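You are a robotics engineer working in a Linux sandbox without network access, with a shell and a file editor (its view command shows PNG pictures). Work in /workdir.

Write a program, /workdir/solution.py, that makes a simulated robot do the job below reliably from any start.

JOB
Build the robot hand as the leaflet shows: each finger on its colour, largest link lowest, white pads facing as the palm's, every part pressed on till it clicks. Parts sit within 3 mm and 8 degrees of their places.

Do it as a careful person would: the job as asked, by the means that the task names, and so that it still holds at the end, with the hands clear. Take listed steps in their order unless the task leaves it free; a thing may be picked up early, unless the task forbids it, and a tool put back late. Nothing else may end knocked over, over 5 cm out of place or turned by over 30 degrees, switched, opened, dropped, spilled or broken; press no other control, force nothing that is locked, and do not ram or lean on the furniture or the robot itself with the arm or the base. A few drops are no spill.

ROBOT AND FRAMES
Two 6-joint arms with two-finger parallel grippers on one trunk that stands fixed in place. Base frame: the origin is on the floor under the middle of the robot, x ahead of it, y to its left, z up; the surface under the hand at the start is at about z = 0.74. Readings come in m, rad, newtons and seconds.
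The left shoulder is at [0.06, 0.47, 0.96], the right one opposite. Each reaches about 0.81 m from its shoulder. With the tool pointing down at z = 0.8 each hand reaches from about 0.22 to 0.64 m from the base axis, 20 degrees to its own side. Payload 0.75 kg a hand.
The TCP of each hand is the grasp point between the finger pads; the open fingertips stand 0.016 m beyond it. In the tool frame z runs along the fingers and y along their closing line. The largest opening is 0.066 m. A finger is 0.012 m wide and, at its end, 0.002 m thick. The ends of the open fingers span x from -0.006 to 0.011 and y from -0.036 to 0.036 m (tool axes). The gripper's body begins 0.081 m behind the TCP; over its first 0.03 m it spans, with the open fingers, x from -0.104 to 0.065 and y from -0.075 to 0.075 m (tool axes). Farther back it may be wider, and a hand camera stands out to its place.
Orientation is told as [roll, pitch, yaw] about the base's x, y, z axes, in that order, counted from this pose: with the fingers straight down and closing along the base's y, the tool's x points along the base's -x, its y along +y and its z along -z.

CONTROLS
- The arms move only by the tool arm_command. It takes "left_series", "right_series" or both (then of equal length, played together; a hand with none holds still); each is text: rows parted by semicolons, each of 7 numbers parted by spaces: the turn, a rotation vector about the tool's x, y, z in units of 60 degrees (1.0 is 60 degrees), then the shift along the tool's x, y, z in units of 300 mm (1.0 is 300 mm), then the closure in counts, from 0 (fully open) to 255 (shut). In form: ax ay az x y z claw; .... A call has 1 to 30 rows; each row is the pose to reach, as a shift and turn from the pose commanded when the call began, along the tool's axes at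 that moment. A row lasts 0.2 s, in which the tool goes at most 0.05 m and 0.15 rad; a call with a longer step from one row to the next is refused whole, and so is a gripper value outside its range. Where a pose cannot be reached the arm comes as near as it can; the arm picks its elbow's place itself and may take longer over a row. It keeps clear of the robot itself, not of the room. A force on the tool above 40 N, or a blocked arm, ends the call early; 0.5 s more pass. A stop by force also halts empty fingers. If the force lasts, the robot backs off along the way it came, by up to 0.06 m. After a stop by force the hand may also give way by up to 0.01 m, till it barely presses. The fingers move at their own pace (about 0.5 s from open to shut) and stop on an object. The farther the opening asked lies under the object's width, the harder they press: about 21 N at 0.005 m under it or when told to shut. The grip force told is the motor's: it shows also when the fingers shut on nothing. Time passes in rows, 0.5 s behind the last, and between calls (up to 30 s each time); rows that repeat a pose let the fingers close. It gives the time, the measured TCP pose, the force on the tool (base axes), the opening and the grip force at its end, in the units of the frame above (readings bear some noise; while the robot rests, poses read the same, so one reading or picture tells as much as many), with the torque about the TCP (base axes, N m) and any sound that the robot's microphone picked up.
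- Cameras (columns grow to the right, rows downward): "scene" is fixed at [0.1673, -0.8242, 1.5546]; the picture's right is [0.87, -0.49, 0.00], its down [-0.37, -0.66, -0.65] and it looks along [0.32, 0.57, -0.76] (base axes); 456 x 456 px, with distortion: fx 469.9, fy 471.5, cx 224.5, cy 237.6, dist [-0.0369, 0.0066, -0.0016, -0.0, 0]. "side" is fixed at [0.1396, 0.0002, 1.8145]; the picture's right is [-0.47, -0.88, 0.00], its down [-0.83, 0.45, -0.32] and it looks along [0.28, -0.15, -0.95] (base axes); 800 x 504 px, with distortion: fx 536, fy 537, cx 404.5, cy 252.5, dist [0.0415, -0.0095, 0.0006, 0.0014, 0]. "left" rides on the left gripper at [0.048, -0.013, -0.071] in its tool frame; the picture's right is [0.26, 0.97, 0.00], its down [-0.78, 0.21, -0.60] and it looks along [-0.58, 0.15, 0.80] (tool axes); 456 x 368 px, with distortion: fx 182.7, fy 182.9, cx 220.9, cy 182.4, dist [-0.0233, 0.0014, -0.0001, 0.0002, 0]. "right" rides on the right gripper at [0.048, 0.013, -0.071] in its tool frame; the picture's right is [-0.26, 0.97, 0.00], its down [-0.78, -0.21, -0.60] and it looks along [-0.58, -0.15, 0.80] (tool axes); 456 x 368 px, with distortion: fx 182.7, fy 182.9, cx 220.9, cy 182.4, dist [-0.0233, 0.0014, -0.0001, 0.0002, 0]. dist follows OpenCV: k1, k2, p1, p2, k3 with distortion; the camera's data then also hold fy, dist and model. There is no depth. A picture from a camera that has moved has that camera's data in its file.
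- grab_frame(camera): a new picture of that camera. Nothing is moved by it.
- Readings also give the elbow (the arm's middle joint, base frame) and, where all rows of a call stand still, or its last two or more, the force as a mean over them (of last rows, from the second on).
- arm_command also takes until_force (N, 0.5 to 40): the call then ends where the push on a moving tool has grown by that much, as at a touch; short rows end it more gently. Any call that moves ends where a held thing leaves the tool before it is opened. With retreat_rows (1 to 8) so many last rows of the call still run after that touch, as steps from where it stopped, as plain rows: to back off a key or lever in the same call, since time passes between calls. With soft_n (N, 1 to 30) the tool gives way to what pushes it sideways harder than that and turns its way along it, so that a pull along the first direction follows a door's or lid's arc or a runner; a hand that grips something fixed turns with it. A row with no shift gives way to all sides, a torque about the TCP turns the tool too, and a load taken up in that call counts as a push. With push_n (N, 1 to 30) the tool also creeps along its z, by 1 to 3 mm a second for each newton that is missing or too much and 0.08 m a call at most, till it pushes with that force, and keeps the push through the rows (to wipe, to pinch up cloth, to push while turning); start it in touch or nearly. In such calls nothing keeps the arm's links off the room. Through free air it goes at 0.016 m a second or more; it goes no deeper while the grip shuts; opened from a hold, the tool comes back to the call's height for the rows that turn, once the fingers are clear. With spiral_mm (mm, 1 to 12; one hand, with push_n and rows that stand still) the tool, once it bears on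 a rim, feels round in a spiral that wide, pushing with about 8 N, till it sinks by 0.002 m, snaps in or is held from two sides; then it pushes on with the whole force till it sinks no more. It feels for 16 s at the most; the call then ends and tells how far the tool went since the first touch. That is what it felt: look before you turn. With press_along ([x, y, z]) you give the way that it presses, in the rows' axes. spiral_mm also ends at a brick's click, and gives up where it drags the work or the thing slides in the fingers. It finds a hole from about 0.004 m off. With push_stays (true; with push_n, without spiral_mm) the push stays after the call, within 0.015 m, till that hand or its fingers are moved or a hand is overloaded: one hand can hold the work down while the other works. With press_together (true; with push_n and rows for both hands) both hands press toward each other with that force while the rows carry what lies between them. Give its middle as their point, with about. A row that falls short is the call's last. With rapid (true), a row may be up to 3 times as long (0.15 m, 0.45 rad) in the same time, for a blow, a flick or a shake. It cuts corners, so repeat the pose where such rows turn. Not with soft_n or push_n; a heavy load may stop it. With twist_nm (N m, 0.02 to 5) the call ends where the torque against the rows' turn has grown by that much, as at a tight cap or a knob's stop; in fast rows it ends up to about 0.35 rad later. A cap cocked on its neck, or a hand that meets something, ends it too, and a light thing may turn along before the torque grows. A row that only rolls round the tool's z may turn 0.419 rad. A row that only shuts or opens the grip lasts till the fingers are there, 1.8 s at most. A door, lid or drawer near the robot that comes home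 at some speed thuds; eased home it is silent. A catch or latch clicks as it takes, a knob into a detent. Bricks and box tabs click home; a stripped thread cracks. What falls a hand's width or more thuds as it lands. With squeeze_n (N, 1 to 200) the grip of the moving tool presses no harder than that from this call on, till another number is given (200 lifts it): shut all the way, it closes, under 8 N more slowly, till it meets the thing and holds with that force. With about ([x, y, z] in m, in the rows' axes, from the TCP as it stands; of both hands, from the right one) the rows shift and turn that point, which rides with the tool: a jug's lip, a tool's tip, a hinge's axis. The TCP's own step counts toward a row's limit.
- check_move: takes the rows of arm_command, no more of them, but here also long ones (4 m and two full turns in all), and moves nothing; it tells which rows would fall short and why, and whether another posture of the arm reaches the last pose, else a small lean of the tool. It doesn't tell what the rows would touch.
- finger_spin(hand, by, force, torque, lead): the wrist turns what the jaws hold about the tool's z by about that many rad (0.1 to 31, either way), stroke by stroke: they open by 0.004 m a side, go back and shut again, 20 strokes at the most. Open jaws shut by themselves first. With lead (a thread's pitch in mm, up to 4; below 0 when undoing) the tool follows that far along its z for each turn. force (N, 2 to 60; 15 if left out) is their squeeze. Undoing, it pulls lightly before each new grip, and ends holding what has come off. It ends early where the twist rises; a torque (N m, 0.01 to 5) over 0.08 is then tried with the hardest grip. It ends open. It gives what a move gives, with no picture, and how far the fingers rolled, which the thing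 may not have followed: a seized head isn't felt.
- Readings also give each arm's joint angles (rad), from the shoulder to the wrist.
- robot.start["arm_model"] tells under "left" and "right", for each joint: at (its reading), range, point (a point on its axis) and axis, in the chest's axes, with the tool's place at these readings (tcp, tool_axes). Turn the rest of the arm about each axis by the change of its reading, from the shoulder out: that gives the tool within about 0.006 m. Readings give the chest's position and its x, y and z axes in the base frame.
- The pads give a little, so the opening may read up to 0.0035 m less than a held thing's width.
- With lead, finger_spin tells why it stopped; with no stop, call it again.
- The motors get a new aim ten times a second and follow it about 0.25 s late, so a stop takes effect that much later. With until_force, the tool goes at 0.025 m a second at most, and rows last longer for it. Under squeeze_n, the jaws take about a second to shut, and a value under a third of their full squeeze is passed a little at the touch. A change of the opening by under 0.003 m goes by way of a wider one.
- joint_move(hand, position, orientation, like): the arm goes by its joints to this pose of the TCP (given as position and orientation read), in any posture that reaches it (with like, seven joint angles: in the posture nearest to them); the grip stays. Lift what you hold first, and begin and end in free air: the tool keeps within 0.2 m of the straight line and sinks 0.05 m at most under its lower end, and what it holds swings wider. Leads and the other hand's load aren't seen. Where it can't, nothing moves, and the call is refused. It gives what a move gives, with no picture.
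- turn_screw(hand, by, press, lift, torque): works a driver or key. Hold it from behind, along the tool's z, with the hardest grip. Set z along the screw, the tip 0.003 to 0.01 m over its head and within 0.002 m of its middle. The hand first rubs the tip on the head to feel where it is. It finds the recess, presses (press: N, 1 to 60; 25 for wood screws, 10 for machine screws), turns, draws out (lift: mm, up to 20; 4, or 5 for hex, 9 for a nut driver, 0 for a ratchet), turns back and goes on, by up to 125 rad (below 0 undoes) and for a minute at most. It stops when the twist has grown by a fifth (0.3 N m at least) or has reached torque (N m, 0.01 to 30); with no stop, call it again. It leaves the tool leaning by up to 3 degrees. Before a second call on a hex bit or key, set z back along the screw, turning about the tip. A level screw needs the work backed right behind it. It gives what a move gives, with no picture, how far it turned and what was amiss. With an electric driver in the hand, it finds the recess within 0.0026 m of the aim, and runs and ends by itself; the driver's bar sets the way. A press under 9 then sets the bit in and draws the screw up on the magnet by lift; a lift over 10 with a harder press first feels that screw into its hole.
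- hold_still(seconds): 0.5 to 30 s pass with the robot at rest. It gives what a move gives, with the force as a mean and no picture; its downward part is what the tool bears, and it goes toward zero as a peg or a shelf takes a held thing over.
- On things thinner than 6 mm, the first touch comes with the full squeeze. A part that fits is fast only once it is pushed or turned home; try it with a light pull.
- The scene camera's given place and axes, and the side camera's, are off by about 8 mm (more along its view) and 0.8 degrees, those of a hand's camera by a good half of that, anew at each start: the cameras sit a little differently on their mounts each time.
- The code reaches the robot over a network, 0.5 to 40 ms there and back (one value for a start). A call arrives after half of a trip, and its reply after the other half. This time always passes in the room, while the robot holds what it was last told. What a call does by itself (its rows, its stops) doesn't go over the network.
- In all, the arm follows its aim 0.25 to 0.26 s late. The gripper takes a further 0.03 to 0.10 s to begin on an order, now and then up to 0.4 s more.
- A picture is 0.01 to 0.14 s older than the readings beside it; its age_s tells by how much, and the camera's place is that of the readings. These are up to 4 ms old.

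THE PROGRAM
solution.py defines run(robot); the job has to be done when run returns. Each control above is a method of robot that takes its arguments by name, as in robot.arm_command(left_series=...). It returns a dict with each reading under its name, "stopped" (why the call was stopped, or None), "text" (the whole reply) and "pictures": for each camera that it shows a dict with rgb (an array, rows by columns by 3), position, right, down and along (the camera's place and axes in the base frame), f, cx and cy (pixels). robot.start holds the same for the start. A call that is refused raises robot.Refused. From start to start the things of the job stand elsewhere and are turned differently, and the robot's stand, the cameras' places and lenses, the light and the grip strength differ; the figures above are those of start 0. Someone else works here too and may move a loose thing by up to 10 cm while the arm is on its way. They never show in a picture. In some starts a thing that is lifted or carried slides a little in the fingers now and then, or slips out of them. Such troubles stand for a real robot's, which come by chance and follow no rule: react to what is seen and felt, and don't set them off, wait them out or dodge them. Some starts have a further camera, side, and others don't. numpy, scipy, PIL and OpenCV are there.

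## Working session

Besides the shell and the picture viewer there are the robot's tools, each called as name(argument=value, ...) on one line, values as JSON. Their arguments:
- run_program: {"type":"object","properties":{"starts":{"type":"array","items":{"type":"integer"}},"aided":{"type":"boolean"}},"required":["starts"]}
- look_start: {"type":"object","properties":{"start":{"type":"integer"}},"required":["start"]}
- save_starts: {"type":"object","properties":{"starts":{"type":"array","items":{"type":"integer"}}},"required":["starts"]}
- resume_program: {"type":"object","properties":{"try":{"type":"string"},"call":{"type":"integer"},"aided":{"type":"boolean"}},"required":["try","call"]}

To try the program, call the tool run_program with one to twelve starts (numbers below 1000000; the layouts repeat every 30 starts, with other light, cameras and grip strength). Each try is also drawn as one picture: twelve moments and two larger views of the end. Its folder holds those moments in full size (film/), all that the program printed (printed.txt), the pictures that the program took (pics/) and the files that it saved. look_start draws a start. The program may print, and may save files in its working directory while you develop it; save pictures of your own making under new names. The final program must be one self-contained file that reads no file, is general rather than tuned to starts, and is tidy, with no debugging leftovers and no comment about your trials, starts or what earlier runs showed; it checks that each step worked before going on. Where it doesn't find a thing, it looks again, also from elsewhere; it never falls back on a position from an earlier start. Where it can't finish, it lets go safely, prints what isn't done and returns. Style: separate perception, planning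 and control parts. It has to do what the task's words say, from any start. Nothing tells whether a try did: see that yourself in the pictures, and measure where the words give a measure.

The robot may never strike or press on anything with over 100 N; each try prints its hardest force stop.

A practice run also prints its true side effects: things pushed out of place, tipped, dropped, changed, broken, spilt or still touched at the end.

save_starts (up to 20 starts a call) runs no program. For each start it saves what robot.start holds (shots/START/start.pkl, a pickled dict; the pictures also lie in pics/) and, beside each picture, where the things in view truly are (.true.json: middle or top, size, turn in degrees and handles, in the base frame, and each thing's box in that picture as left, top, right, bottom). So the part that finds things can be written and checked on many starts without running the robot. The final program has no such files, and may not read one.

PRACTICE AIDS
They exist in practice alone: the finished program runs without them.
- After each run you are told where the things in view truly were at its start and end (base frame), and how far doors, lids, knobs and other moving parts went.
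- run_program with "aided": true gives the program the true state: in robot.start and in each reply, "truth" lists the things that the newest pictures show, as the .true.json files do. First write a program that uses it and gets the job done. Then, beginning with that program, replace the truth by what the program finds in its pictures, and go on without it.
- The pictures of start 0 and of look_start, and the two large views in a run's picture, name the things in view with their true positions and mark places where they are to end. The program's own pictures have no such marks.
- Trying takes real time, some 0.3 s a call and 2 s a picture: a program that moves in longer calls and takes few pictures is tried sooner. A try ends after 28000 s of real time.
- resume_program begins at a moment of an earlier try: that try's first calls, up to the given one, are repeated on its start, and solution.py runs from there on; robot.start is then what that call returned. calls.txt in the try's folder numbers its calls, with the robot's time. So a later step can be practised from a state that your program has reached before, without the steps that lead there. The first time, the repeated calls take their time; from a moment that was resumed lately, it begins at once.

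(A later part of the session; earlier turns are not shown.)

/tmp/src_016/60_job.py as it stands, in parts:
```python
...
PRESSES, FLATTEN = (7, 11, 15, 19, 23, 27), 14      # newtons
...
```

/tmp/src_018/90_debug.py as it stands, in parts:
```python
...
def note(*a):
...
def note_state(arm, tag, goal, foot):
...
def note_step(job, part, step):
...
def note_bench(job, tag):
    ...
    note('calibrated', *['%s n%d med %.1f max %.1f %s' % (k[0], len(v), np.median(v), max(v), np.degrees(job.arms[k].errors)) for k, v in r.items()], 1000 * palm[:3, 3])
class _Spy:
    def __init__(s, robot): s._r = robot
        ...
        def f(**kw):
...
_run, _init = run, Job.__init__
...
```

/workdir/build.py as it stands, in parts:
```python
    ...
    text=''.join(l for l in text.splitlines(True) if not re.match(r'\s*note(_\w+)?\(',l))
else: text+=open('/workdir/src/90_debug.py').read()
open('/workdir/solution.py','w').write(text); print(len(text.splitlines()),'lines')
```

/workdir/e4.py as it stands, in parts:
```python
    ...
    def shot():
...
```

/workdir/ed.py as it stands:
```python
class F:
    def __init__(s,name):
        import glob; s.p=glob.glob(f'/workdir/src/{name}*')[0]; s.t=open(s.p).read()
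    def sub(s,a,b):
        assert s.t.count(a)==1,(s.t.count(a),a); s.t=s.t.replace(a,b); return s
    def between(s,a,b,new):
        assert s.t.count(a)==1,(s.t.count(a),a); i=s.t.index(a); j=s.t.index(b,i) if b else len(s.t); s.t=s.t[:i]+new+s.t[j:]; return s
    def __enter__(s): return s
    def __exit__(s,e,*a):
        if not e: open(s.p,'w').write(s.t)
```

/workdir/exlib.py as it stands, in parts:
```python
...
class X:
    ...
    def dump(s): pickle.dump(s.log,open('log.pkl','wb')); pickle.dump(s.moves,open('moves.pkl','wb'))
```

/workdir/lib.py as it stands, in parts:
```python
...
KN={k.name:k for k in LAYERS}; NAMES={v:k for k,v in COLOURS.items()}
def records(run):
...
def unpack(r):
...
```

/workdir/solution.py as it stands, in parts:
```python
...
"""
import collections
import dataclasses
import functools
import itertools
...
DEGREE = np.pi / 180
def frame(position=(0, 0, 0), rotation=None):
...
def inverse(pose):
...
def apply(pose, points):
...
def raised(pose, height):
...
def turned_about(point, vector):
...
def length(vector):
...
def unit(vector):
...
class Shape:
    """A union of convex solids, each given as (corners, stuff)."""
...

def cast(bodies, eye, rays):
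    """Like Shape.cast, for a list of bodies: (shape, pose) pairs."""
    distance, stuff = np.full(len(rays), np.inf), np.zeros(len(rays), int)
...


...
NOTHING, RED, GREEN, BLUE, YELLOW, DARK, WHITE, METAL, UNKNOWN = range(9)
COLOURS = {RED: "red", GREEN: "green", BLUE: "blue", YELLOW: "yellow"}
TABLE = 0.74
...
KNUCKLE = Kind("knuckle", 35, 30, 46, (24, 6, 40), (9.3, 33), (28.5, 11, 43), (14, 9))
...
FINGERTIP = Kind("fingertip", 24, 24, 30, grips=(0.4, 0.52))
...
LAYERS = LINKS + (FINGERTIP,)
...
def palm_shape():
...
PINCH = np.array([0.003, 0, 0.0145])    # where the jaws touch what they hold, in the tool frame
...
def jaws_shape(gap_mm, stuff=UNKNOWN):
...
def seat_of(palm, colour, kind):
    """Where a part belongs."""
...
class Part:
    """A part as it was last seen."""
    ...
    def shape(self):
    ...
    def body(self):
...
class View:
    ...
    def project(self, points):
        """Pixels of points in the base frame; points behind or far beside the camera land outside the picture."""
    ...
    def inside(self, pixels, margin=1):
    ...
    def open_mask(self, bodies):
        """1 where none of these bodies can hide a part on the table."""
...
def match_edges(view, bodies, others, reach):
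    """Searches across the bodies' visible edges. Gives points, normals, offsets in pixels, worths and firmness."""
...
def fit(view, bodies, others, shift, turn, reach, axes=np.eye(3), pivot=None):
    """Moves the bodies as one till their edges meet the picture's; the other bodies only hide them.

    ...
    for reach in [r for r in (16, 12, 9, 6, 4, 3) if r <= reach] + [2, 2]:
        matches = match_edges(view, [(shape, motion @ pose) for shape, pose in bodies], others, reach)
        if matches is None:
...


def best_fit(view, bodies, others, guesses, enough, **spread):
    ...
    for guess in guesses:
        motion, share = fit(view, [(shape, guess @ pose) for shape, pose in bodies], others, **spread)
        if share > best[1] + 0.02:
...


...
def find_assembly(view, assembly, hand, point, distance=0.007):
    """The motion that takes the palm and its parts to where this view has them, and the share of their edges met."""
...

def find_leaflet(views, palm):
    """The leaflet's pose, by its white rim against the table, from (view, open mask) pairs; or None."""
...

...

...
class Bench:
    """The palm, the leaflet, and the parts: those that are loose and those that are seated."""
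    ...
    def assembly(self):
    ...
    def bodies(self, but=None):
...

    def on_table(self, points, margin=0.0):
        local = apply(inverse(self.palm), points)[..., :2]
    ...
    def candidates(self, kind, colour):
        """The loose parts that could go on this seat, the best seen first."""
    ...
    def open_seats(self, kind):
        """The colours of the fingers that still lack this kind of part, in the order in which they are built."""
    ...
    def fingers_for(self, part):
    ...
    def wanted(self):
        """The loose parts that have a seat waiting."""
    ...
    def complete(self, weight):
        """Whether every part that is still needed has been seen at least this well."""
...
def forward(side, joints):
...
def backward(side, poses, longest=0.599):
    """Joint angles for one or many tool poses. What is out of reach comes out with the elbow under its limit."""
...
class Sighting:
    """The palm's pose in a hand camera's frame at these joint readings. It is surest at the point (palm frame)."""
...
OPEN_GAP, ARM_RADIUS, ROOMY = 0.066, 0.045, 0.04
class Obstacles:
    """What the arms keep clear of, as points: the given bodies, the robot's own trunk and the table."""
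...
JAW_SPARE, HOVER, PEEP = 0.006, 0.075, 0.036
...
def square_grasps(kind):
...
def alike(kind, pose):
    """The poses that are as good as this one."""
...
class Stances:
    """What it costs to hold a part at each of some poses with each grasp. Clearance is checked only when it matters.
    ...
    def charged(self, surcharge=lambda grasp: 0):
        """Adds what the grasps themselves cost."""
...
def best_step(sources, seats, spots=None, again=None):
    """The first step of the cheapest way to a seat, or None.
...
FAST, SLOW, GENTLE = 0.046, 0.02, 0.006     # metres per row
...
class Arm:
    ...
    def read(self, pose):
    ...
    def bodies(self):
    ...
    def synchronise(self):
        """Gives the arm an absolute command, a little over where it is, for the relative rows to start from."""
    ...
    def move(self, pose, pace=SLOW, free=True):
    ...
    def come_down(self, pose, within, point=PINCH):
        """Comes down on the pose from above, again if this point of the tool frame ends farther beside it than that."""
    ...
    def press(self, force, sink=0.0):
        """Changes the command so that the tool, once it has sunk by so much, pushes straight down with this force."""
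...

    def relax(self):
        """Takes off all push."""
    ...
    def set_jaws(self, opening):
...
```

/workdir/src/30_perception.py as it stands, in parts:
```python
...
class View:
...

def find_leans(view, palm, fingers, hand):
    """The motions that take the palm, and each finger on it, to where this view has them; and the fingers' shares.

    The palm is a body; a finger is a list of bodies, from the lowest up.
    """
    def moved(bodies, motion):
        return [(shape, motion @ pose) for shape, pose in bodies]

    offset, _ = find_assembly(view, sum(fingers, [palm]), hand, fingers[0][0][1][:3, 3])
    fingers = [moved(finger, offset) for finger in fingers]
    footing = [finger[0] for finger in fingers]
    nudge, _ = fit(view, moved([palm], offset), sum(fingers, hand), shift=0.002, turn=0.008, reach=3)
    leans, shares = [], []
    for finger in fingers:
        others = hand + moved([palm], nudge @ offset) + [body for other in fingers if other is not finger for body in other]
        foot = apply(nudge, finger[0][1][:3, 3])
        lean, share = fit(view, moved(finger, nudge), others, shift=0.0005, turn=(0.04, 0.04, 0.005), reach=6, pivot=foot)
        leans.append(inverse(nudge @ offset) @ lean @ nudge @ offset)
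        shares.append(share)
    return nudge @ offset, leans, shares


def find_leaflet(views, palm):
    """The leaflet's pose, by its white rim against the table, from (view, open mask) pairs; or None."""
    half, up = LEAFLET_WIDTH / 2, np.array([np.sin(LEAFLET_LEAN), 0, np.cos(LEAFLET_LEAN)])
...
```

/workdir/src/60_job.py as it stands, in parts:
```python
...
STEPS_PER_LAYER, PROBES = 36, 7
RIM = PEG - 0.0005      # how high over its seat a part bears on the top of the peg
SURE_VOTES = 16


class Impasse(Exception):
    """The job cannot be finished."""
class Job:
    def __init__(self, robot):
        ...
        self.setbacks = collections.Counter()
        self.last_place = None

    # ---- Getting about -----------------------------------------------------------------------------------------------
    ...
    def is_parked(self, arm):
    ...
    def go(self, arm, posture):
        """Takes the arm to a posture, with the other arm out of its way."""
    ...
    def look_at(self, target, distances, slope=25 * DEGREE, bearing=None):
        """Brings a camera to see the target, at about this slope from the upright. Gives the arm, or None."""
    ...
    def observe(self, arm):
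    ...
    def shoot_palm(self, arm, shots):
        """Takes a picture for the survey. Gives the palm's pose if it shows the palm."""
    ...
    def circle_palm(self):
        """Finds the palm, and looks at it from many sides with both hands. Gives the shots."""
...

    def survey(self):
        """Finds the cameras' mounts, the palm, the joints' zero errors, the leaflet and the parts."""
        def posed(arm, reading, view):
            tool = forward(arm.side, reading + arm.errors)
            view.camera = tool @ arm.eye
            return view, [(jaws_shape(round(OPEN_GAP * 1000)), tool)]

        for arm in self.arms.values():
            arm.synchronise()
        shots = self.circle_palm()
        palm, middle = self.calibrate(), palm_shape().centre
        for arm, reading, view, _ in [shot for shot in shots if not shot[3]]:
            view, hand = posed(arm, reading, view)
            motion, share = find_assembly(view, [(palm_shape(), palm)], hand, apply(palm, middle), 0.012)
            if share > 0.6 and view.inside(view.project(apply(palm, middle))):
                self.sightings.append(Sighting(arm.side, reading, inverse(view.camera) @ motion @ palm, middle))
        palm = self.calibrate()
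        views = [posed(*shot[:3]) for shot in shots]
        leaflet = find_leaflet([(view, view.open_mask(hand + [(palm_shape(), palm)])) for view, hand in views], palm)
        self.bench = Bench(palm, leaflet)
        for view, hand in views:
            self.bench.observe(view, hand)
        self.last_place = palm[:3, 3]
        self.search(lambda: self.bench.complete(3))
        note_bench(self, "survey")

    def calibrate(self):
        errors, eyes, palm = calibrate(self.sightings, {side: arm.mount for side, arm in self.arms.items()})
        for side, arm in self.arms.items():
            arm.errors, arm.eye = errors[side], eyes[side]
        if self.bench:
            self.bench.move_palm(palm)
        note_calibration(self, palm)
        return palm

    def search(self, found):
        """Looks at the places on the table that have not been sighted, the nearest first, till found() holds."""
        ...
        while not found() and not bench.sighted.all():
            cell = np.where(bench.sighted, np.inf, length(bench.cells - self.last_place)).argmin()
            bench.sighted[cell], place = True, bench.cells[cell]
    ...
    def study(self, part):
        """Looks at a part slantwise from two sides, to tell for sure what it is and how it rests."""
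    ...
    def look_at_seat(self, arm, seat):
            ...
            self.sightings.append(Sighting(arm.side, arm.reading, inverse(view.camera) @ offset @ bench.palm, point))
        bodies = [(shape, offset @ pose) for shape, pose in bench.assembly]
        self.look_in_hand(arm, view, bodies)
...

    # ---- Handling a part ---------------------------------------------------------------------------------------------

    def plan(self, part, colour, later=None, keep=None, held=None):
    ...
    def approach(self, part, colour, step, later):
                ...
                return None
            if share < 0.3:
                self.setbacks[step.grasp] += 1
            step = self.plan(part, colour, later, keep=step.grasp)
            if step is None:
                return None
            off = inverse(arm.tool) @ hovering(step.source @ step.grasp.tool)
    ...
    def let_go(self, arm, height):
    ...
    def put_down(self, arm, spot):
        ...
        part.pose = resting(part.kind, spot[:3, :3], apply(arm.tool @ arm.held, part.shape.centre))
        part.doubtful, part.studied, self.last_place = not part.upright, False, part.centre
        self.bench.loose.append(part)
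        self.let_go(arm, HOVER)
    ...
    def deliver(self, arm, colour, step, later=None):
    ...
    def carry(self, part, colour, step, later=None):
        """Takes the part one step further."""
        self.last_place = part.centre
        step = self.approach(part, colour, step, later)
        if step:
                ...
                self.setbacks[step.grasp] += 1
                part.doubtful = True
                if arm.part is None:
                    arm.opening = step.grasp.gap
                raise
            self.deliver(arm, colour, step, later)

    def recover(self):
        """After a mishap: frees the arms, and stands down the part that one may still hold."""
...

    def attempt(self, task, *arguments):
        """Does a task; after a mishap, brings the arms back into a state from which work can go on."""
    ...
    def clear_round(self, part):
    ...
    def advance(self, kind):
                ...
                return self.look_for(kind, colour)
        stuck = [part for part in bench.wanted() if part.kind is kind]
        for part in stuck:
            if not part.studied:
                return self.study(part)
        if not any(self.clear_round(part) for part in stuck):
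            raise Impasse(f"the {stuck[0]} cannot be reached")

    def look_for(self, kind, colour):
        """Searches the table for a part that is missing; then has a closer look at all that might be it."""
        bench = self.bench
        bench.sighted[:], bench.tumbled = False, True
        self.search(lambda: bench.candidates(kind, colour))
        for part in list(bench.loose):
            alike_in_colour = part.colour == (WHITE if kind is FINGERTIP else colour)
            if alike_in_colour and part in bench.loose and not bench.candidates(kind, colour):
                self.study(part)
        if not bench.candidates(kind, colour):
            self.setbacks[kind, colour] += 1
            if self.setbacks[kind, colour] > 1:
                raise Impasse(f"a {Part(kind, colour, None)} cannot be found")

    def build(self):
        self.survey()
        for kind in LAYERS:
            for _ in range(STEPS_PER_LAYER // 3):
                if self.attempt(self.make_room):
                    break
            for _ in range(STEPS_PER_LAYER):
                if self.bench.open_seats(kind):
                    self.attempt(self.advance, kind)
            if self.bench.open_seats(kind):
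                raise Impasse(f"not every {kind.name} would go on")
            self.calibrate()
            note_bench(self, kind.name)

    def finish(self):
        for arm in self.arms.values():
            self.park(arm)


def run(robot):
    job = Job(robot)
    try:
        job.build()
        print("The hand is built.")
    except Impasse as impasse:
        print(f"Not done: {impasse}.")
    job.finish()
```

```bash
cd /workdir && export OMP_NUM_THREADS=1; python - <<'E'
from ed import F
with F('10') as f:
    f.sub('import collections\n','import collections\nimport contextlib\n')
    f.sub('''def cast(bodies, eye, rays):''','''def moved(bodies, motion):
    """A body is a (shape, pose) pair."""
    return [(shape, motion @ pose) for shape, pose in bodies]


def cast(bodies, eye, rays):''')
    f.sub('''"""Like Shape.cast, for a list of bodies: (shape, pose) pairs."""''','''"""Like Shape.cast, for a list of bodies."""''')
with F('30') as f:
    f.between('def find_leans(','def find_leaflet(views','''def find_leans(view, palm, fingers, hand):
    """For each finger, a list of bodies on the palm: the motion by which it leans, and the share of its edges met."""
    offset, _ = find_assembly(view, sum(fingers, [palm]), hand, fingers[0][0][1][:3, 3])
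    nudge, _ = fit(view, moved([palm], offset), hand + moved(sum(fingers, []), offset), shift=0.002, turn=0.008, reach=3)
    offset, leans = nudge @ offset, []
    for finger in fingers:
        others = moved(sum([other for other in fingers if other is not finger], [palm]), offset)
        lean, share = fit(view, moved(finger, offset), hand + others, shift=0.0005, turn=(0.04, 0.04, 0.005), reach=6,
                          pivot=apply(offset, finger[0][1][:3, 3]))
        leans.append((inverse(offset) @ lean @ offset, share))
    return leans


def joint_shift(point, looks):
    """The level shift of a point that best meets some looks: (eye, motion, share). Each is sure across its sight."""
    weights, total = 0.02 * np.eye(2), np.zeros(2)
    for eye, motion, share in looks:
        along = unit(point - eye)[:2]
        weight = share ** 2 * (np.eye(2) - np.outer(along, along) / max(along @ along, 0.3) * 0.9)
        weights, total = weights + weight, total + weight @ (apply(motion, point) - point)[:2]
    return np.append(np.linalg.solve(weights, total), 0)


''')
    f.sub('match_edges(view, [(shape, motion @ pose) for shape, pose in bodies], others, reach)','match_edges(view, moved(bodies, motion), others, reach)')
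    f.sub('fit(view, [(shape, guess @ pose) for shape, pose in bodies], others, **spread)','fit(view, moved(bodies, guess), others, **spread)')
with F('35') as f:
    f.sub('''    def on_table(self''','''    def lean(self, colour, shift):
        """Tilts a finger about its socket, so that its top part shifts by this much."""
        parts, socket = self.finger(colour), seat_of(self.palm, colour, KNUCKLE)[:3, 3]
        motion = turned_about(socket, np.cross(Z, shift) / (parts[-1].centre - socket)[2])
        for part in parts:
            part.pose = motion @ part.pose

    def offset_of(self, colour):
        """How far the top part of a finger stands beside its place."""
        top = self.finger(colour)[-1]
        return (top.centre - apply(seat_of(self.palm, colour, top.kind), top.shape.centre)) * (1, 1, 0)

    def on_table(self''')
with F('60') as f:
    f.sub('''SURE_VOTES = 16
''','''SURE_VOTES = 16
STRAIGHT, TOLERANCE = 0.0018, 0.003     # how far beside its place a fingertip is left, and how far it may be
''')
    f.sub('''        self.last_place = None
''','')
    f.between('''    def survey(self):''','''    def calibrate(self):''','''    def survey(self):
        """Finds the cameras' mounts, the palm, the joints' zero errors, the leaflet and the parts."""
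        def posed(arm, reading, view, _):
            tool = forward(arm.side, reading + arm.errors)
            view.camera = tool @ arm.eye
            return view, [(jaws_shape(round(OPEN_GAP * 1000)), tool)]

        for arm in self.arms.values():
            arm.synchronise()
        shots = self.circle_palm()
        palm, middle = self.calibrate(), palm_shape().centre
        for arm, reading, *rest in [shot for shot in shots if not shot[3]]:
            view, hand = posed(arm, reading, *rest)
            motion, share = find_assembly(view, [(palm_shape(), palm)], hand, apply(palm, middle), 0.012)
            if share > 0.6 and view.inside(view.project(apply(palm, middle))):
                self.sightings.append(Sighting(arm.side, reading, inverse(view.camera) @ motion @ palm, middle))
        palm = self.calibrate()
        for aside in (-0.25, 0.25, 0, None):
            views = [posed(*shot) for shot in shots]
            masks = [(view, view.open_mask(hand + [(palm_shape(), palm)])) for view, hand in views]
            leaflet = find_leaflet(masks, palm)
            if leaflet is not None or aside is None:
                break
            arm = self.look_at(palm[:3, 3] + (0.2, aside, 0), (0.34, 0.42), 45 * DEGREE)
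            if arm:
                self.shoot_palm(arm, shots)
        self.bench = Bench(palm, leaflet)
        for view, hand in views:
            self.bench.observe(view, hand)
        self.search(lambda: self.bench.complete(3), palm[:3, 3])
        note_bench(self, "survey")

''')
    f.sub('def search(self, found):','def search(self, found, near):')
    f.sub('bench.cells - self.last_place','bench.cells - near')
    f.sub('bodies = [(shape, offset @ pose) for shape, pose in bench.assembly]','bodies = moved(bench.assembly, offset)')
    f.sub('''    # ---- Handling a part ---''','''    def inspect(self):
        """Looks at the hand slantwise from several sides, and finds how each finger leans."""
        bench, looks = self.bench, []
        fingers = [bench.finger(colour) for colour in COLOURS]
        for bearing in (X + Y, X - Y, Y):
            arm = self.look_at(apply(bench.palm, (0.025, 0, 0.13)), (0.2, 0.25, 0.3), 55 * DEGREE, unit(bearing))
            if arm:
                view = arm.view()
                leans = find_leans(view, bench.assembly[0], [[part.body for part in its] for its in fingers], arm.bodies)
                looks.append([(view.eye, *lean) for lean in leans])
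        for colour, finger, its_looks in zip(COLOURS, fingers, zip(*looks)):
            bench.lean(colour, joint_shift(finger[-1].centre, its_looks))
            note_lean(self, colour, its_looks)

    # ---- Handling a part ---''')
    f.sub('''            if share < 0.3:
                self.setbacks[step.grasp] += 1
''','''            if share < 0.3:
                self.setbacks[step.grasp] += 1
            else:
                part.weight = max(part.weight, 20 * share)
''')
    f.sub('''        part.doubtful, part.studied, self.last_place = not part.upright, False, part.centre
''','''        part.doubtful, part.studied = not part.upright, False
''')
    f.sub('''        self.last_place = part.centre
''','')
    f.between('''    def recover(self):''','''    def attempt(self''','''    def straighten(self, colour):
        """Takes a leaning finger by its tip, brings it upright and presses it down."""
        bench, tip = self.bench, self.bench.finger(colour)[-1]
        others = Obstacles([body for body in bench.bodies() if body[1] is not tip.pose])
        stances = Stances(square_grasps(tip.kind), alike(tip.kind, tip.pose), others, PEEP)
        step = best_step(stances.charged(lambda grasp: self.setbacks[grasp]), stances)
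        if step is None:
            return
        arm, grip, shift = self.arms[step.grasp.side], step.source @ step.grasp.tool, -bench.offset_of(colour)
        note_step(self, tip, step)
        self.setbacks[step.grasp] += 0.5
        arm.opening = step.grasp.gap
        self.go(arm, backward(arm.side, raised(grip, PEEP)))
        offset, share = find_assembly(arm.view(), bench.assembly, arm.bodies, tip.centre)
        note("assembly", share, 1000 * (apply(offset, tip.centre) - tip.centre), 1000 * shift)
        grip = frame(apply(offset, tip.centre) - tip.centre) @ grip
        arm.come_down(grip, 0.0012)
        arm.set_jaws(0)
        arm.move(frame(shift) @ grip, GENTLE, free=False)
        note_state(arm, "shifted", grip, PINCH)
        arm.press(FLATTEN)
        note_state(arm, "pressed", grip, PINCH)
        bench.lean(colour, shift)
        arm.grasp = step.grasp
        self.let_go(arm, PEEP)

    def recover(self):
        """After a mishap: frees the arms, and stands down the part that one may still hold."""
        for arm in self.arms.values():
            if arm.part and arm.gap < arm.grasp.width - 0.008:
                self.bench.lost_at[str(arm.part)], arm.part = arm.tool[:3, 3], None
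            if arm.part is None and arm.opening == 0:
                arm.opening = min(arm.gap + 2 * JAW_SPARE, OPEN_GAP) if arm.gap > 0.015 else OPEN_GAP / 2
            if not self.is_parked(arm):
                arm.set_jaws(arm.opening)
                arm.move(raised(arm.tool, 0.04), free=False)
                arm.synchronise()
        if self.bench:
            self.bench.tumbled = True
        for arm in self.arms.values():
            if arm.part:
                arm.grasp = dataclasses.replace(arm.grasp, square=False)
                colour = self.bench.fingers_for(arm.part)[0]
                self.deliver(arm, colour, self.plan(arm.part, colour, held=arm.grasp))

''')
    f.sub('''                part.doubtful = True
                if arm.part is None:
                    arm.opening = step.grasp.gap
''','''                part.doubtful = True
''')
    f.between('''        stuck = [part for part in bench.wanted()''','''def run(robot):''','''        stuck = [part for part in bench.wanted() if part.kind is kind]
        for part in stuck:
            if not part.studied:
                return self.study(part)
        if not any(self.clear_round(part) for part in stuck):
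            min(stuck, key=lambda part: part.weight).hopeless = True

    def look_for(self, kind, colour):
        """Searches the table for a part that is missing; then has a closer look at all that might be it."""
        bench, name = self.bench, str(Part(kind, colour, None))
        bench.sighted[:], bench.tumbled = False, True
        self.search(lambda: bench.candidates(kind, colour), bench.lost_at.get(name, bench.palm[:3, 3]))
        for part in list(bench.loose):
            alike_in_colour = part.colour == (WHITE if kind is FINGERTIP else colour)
            if alike_in_colour and part in bench.loose and not bench.candidates(kind, colour):
                part.hopeless = False
                self.study(part)
        if not bench.candidates(kind, colour):
            self.setbacks[name] += 1
            if self.setbacks[name] > 1:
                raise Impasse(f"no {name} is to be found within reach")

    def build_layer(self, kind):
        for _ in range(STEPS_PER_LAYER // 3):
            if self.attempt(self.make_room):
                break
        for _ in range(STEPS_PER_LAYER):
            if self.bench.open_seats(kind):
                self.attempt(self.advance, kind)
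        if self.bench.open_seats(kind):
            raise Impasse(f"not every {kind.name} would go on")
        self.calibrate()
        note_bench(self, kind.name)

    def true_up(self):
        """Checks the finished hand, and straightens the fingers that lean."""
        for rounds_left in (3, 2, 1, 0):
            self.attempt(self.inspect)
            offsets = {colour: length(self.bench.offset_of(colour)) for colour in COLOURS}
            leaning = [colour for colour in COLOURS if offsets[colour] > (STRAIGHT if rounds_left else TOLERANCE)]
            if not leaning:
                return
            for colour in leaning if rounds_left else []:
                self.attempt(self.straighten, colour)
        raise Impasse(f"the {COLOURS[leaning[0]]} finger leans")

    def build(self):
        for _ in range(3):
            if self.bench is None:
                self.attempt(self.survey)
        if self.bench is None:
            raise Impasse("the arms are hindered in looking round")
        for kind in LAYERS:
            self.build_layer(kind)
        self.true_up()

    def finish(self):
        """Leaves the hands empty and clear of the work."""
        for arm in sorted(self.arms.values(), key=lambda arm: arm.part is None):
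            if arm.part:
                with contextlib.suppress(Mishap):
                    arm.lower_to_touch()
                with contextlib.suppress(Mishap):
                    self.let_go(arm, HOVER)
            for _ in range(2):
                with contextlib.suppress(Mishap, Impasse):
                    self.attempt(self.park, arm)

    def undone(self):
        """The parts that are not on the hand."""
        return [f"{COLOURS[colour]} {kind.name}" for kind in LAYERS
                for colour in (self.bench.open_seats(kind) if self.bench else COLOURS)]


''')
    f.between('''def run(robot):''','''    job.finish()''','''def run(robot):
    job = Job(robot)
    try:
        job.build()
        print("The hand is built.")
    except Impasse as impasse:
        print(f"Not done: {impasse}. Parts that are not on the hand: {', '.join(job.undone()) or 'none'}.")
''')
with F('50') as f:
    f.sub('''    def relax(self):''','''    def lower_to_touch(self):
        """Goes straight down till the tool, or what it holds, bears on something."""
        for _ in range(40):
            if self.force[2] > 8 or min(apply(pose, shape.corners)[:, 2].min() for shape, pose in self.bodies) < TABLE:
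                return
            self.move(raised(self.tool, -0.006), GENTLE, free=False)

    def relax(self):''')
s=open('src/90_debug.py').read()
s=s.replace("class _Spy:","""def note_lean(job, colour, looks):
    tip = job.bench.finger(colour)[-1]
    note('lean', COLOURS[colour], 1000 * job.bench.offset_of(colour)[:2], *['%s %.2f' % (1000 * (apply(m, tip.centre) - tip.centre), s) for e, m, s in looks])
def note_truth(names=('fingertip',)):
    note('truth', [(t['name'][:9], t['centre'], t['tilt']) for t in _S['last'].get('truth', []) if t['name'] in names])
def load_state(job, path):
    st = pickle.load(open(path, 'rb')); KN = {k.name: k for k in LAYERS}; b = st['bench']
    job.bench = Bench(b[0], b[1]); job.bench.loose, job.bench.seated = [[Part(KN[k], c, p, w, v) for k, c, p, w, v in L] for L in b[2:4]]
    for k, c in st.get('add', []):
        job.bench.seated.append(Part(KN[k], WHITE if k == 'fingertip' else c, seat_of(b[0], c, KN[k])))
    for side, a in job.arms.items():
        a.errors, a.eye = st[side]; a.mount = a.eye; a.mount_share = 1; a.synchronise()
    job.calibrate = lambda: None
class _Spy:""")
open('src/90_debug.py','w').write(s)
E
cat > exp.py <<'E'
# exp.py RUN PIC FILE : builds solution.py that loads the state at that picture and runs FILE's body
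from lib import *
import sys,subprocess
st={}
for r in records(sys.argv[1]):
    if r[0]=='pic' and r[1]<=int(sys.argv[2]):
        st[r[2]]=(r[5],r[6]); st['bench']=r[9]; held=r[8]; last=r
if len(sys.argv)>4:
    b=unpack(last)['bench']; st['add']=[(held[0],b.open_seats(KN[held[0]])[0])]
name='/workdir/state_%s_%s.pkl'%(sys.argv[1],sys.argv[2]); pickle.dump(st,open(name,'wb'))
subprocess.run(['python','build.py'])
open('solution.py','a').write('\nimport base64,io\n_ST=%r\ndef _run(robot):\n    job = Job(robot); open("st.pkl","wb").write(_ST); load_state(job, "st.pkl")\n'%pickle.dumps(st)+''.join('    '+l for l in open(sys.argv[3])))
os.remove(name)
E
cat > e1.txt <<'E'
job.inspect(); note_truth()
job.straighten(YELLOW); job.inspect(); note_truth()
for colour, shift in ((GREEN, X * 0.004), (RED, Y * 0.004), (BLUE, -X * 0.004)):
    real = job.bench.offset_of; job.bench.offset_of = lambda c: -shift
    job.straighten(colour); job.bench.offset_of = real; job.bench.lean(colour, -job.bench.offset_of(colour))
job.inspect(); note_truth()
job.true_up(); note_truth()
job.finish()
E
python exp.py 018_start2 88 e1.txt add; tail -5 src/60_job.py
```

```text
2252 lines
        job.build()
        print("The hand is built.")
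    except Impasse as impasse:
        print(f"Not done: {impasse}. Parts that are not on the hand: {', '.join(job.undone()) or 'none'}.")
    job.finish()
```

resume_program(try="018_start2", call=559, aided=true)

```text
start 2: the program ran to its end; ended at 1354 s after 77 calls; force stops 0; side effects: none; picture: runs/019_start2/film.png
truly, at the start (base frame, m): red knuckle middle [0.583, -0.237, 0.768], turned -70.0 degrees; red long link middle [0.314, -0.233, 0.763], turned 16.0 degrees; red short link middle [0.566, -0.3, 0.758], turned 100.0 degrees; fingertip middle [0.349, 0.044, 0.755], turned 129.0 degrees; green knuckle middle [0.481, 0.172, 0.768], turned -56.0 degrees; green long link middle [0.39, -0.303, 0.763], turned 130.0 degrees; green short link middle [0.379, -0.095, 0.758], turned 113.0 degrees; fingertip middle [0.425, -0.467, 0.755], turned -65.0 degrees; blue knuckle middle [0.371, -0.246, 0.768], turned -100.0 degrees; blue long link middle [0.326, -0.047, 0.763], turned 77.0 degrees; blue short link middle [0.591, -0.02, 0.758], turned -56.0 degrees; fingertip middle [0.382, 0.396, 0.755], turned 140.0 degrees; yellow knuckle middle [0.474, 0.303, 0.768], turned 141.0 degrees; yellow long link middle [0.306, -0.342, 0.763], turned 172.0 degrees; yellow short link middle [0.539, 0.174, 0.758], turned -166.0 degrees; fingertip middle [0.58, 0.095, 0.755], turned 94.0 degrees
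truly, at the end (base frame, m): red knuckle middle [0.477, 0.042, 0.864], turned -90.0 degrees; red long link middle [0.477, 0.043, 0.905], turned -89.0 degrees; red short link middle [0.474, 0.043, 0.935], turned -91.0 degrees; fingertip middle [0.476, -0.062, 0.943], turned 84.0 degrees; green knuckle middle [0.478, -0.01, 0.864], turned -90.0 degrees; green long link middle [0.478, -0.01, 0.904], turned -90.0 degrees; green short link middle [0.474, -0.01, 0.935], turned -91.0 degrees; fingertip middle [0.476, -0.119, 0.914], turned -7.0 degrees; blue knuckle middle [0.477, -0.062, 0.864], turned -89.0 degrees; blue long link middle [0.477, -0.062, 0.904], turned -90.0 degrees; blue short link middle [0.566, 0.052, 0.752], turned 26.0 degrees; fingertip middle [0.475, -0.01, 0.957], turned 14.0 degrees; yellow knuckle middle [0.478, -0.118, 0.821], turned -90.0 degrees; yellow long link middle [0.478, -0.118, 0.862], turned -90.0 degrees; yellow short link middle [0.475, -0.119, 0.892], turned -90.0 degrees; fingertip middle [0.828, 0.217, 0.752], turned -78.0 degrees
```

```bash
cd /workdir && awk '{ $1=""; $3=""; print }' runs/019_start2/log.txt | cut -c1-190 | sed "s/'fingertip', //g"
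```

```text
 1154.3  p3 lean red [0. 1.2] [ 1.5 4.1 -0.1] 0.72 [0.4 1.1 0.1] 0.89 [0. 0. 0.] 0.79
 1154.3  p3 lean green [ 0.9 -0. ] [ 1.9 1. -0.1] 0.76 [ 2. -0.1 -0.3] 0.96 [ 0.6 -0.2 -0. ] 0.88
 1154.3  p3 lean blue [1. 0.4] [2.1 0.6 0. ] 0.56 [1.9 0.4 0.1] 0.63 [-0. 1.2 0. ] 0.45
 1154.3  p3 lean yellow [4.9 0.8] [ 6.3 0.7 -0.5] 0.96 [ 6. 1. -0.2] 0.88 [ 4.2 1.1 -0.2] 0.96
 1154.3  p3 truth [([0.477, -0.062, 0.943], 0), ([0.48, -0.117, 0.915], 1), ([0.476, -0.01, 0.957], 0), ([0.481, 0.043, 0.962], 27)]
 1154.3  p3 STEP fingertip right final cost 0.8 face 90 tilt -15 h 12 [ 481.7 -124.2 914.8] upright [0. 0. 0. 0.]
 1163.4  p4 assembly 0.81 [ 0.8 0.7 -0.2] [-4.9 -0.8 0. ]
 1174.7  p4 shifted [-3.4 -1.3 -0.4] [ 0.1 -0.1 -0.1] F [ 5.7 3.8 -0.2]
 1176.5  p4 pressed [-4. -2.2 -1.2] [ 0. -0.4 -0.3] F [2.9 2.6 9.6]
 1209.3  p7 lean red [0.7 1.4] [ 1.5 2.5 -0. ] 0.70 [ 0.1 -0.2 0.1] 0.89 [0.9 1. 0. ] 0.85
 1209.3  p7 lean green [1.2 0.1] [ 1.3 1.8 -0.2] 0.71 [ 1.1 -0.2 -0.3] 0.95 [ 0.4 0.5 -0. ] 0.86
 1209.3  p7 lean blue [0.9 1. ] [ 1.8 2.8 -0.1] 0.52 [ 0.8 -0.4 0.2] 0.60 [-0. 2.9 0. ] 0.50
 1209.3  p7 lean yellow [ 1.3 -0.1] [ 2.3 0.2 -0.1] 0.94 [ 1.4 -0.4 0.1] 0.89 [ 1.2 0.6 -0. ] 0.97
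 1209.3  p7 truth [([0.477, -0.062, 0.943], 0), ([0.476, -0.119, 0.914], 0), ([0.476, -0.01, 0.957], 0), ([0.481, 0.043, 0.962], 27)]
 1209.3  p7 STEP fingertip right final cost 2.4 face 90 tilt -30 h 16 [479.9 -17.1 957.4] upright [0. 0. 0. 0.]
 1218.0  p8 assembly 0.67 [-0.1 0.9 0.4] [4. 0. 0.]
 1226.4  p8 shifted [ 0.6 0.2 -3. ] [-0.4 0.6 -0.1] F [-4.6 -4.9 -3.6]
 1229.2  p8 pressed [ 0.3 -0.1 -4.4] [-0.7 0.9 0.1] F [-0.2 0.3 23.7]
 1232.9  p8 STEP fingertip left final cost 2.2 face 0 tilt -30 h 16 [480.3 36.2 957.4] upright [0. 0. 0. 0.]
 1239.6  p9 assembly 0.76 [ 1.4 0. -0.6] [0. 4. 0.]
 1251.7  p9 shifted [0.9 5.3 0.8] [-0.2 -0. 0.1] F [ 3.6 -2.6 -0.5]
 1253.8  p9 pressed [-0.1 7.6 -2.8] [0.1 0. 0.1] F [ 1. -2.7 10.7]
 1256.2  p9 reply ['heard: thud, thud, thud']
 1257.6  p9 STEP fingertip right final cost 1.8 face 0 tilt -15 h 12 [478.7 -68.2 957.4] upright [0. 0. 0. 0.]
 1264.1  p10 assembly 0.66 [ 0.5 -0.6 1.7] [-4. -0. -0.]
 1277.3  p10 shifted [-3.8 -0.1 4.1] [ 0.3 -0.5 -0.2] F [5.4 5.7 4.5]
 1278.8  p10 pressed [-3.2 0.5 4. ] [ 0.6 -0.9 -0.2] F [ 2.4 1.3 10.3]
 1312.4  p13 lean red [-0.2 1.2] [2.3 2.5 0. ] 0.78 [0.5 1.3 0.1] 0.88 [-0.6 1.7 0. ] 0.92
 1312.4  p13 lean green [0.5 0. ] [ 2.4 0.3 -0. ] 0.78 [ 0.9 0. -0.2] 0.92 [ 0. 2.3 -0. ] 0.82
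 1312.4  p13 lean blue [0.7 0.8] [1.9 0.6 0.2] 0.71 [1.6 0.5 0.1] 0.63 [-0. 4.2 0. ] 0.49
 1312.4  p13 lean yellow [ 1.3 -0.3] [ 1.7 -1.2 -0.3] 0.90 [0.2 0.1 0. ] 0.92 [-0.4 1.1 0. ] 0.96
 1312.4  p13 truth [([0.476, -0.062, 0.943], 0), ([0.476, -0.119, 0.914], 0), ([0.475, -0.01, 0.957], 1), ([0.828, 0.217, 0.752], 96)]
 1345.8  p16 lean red [-0.1 1.3] [ 2. 2.6 -0.1] 0.59 [0.5 0. 0.2] 0.92 [-0.2 1.4 0. ] 0.88
 1345.8  p16 lean green [0.7 0.1] [ 1.4 1.3 -0.2] 0.78 [ 1.2 -0.3 -0.3] 0.92 [-0.1 2.1 -0. ] 0.85
 1345.8  p16 lean blue [1. 0.7] [ 1.6 0.7 -0. ] 0.57 [ 1.3 -0.6 0.1] 0.61 [-0.3 2.5 0. ] 0.51
 1345.8  p16 lean yellow [ 1.5 -0.6] [ 0.8 -0.6 -0. ] 0.94 [ 0.5 -0.2 0.1] 0.88 [-0.2 0.9 0. ] 0.94
 1345.8  p16 truth [([0.476, -0.062, 0.943], 0), ([0.476, -0.119, 0.914], 0), ([0.475, -0.01, 0.957], 1), ([0.828, 0.217, 0.752], 96)]
 1354.2  p16 END cpu 107
```

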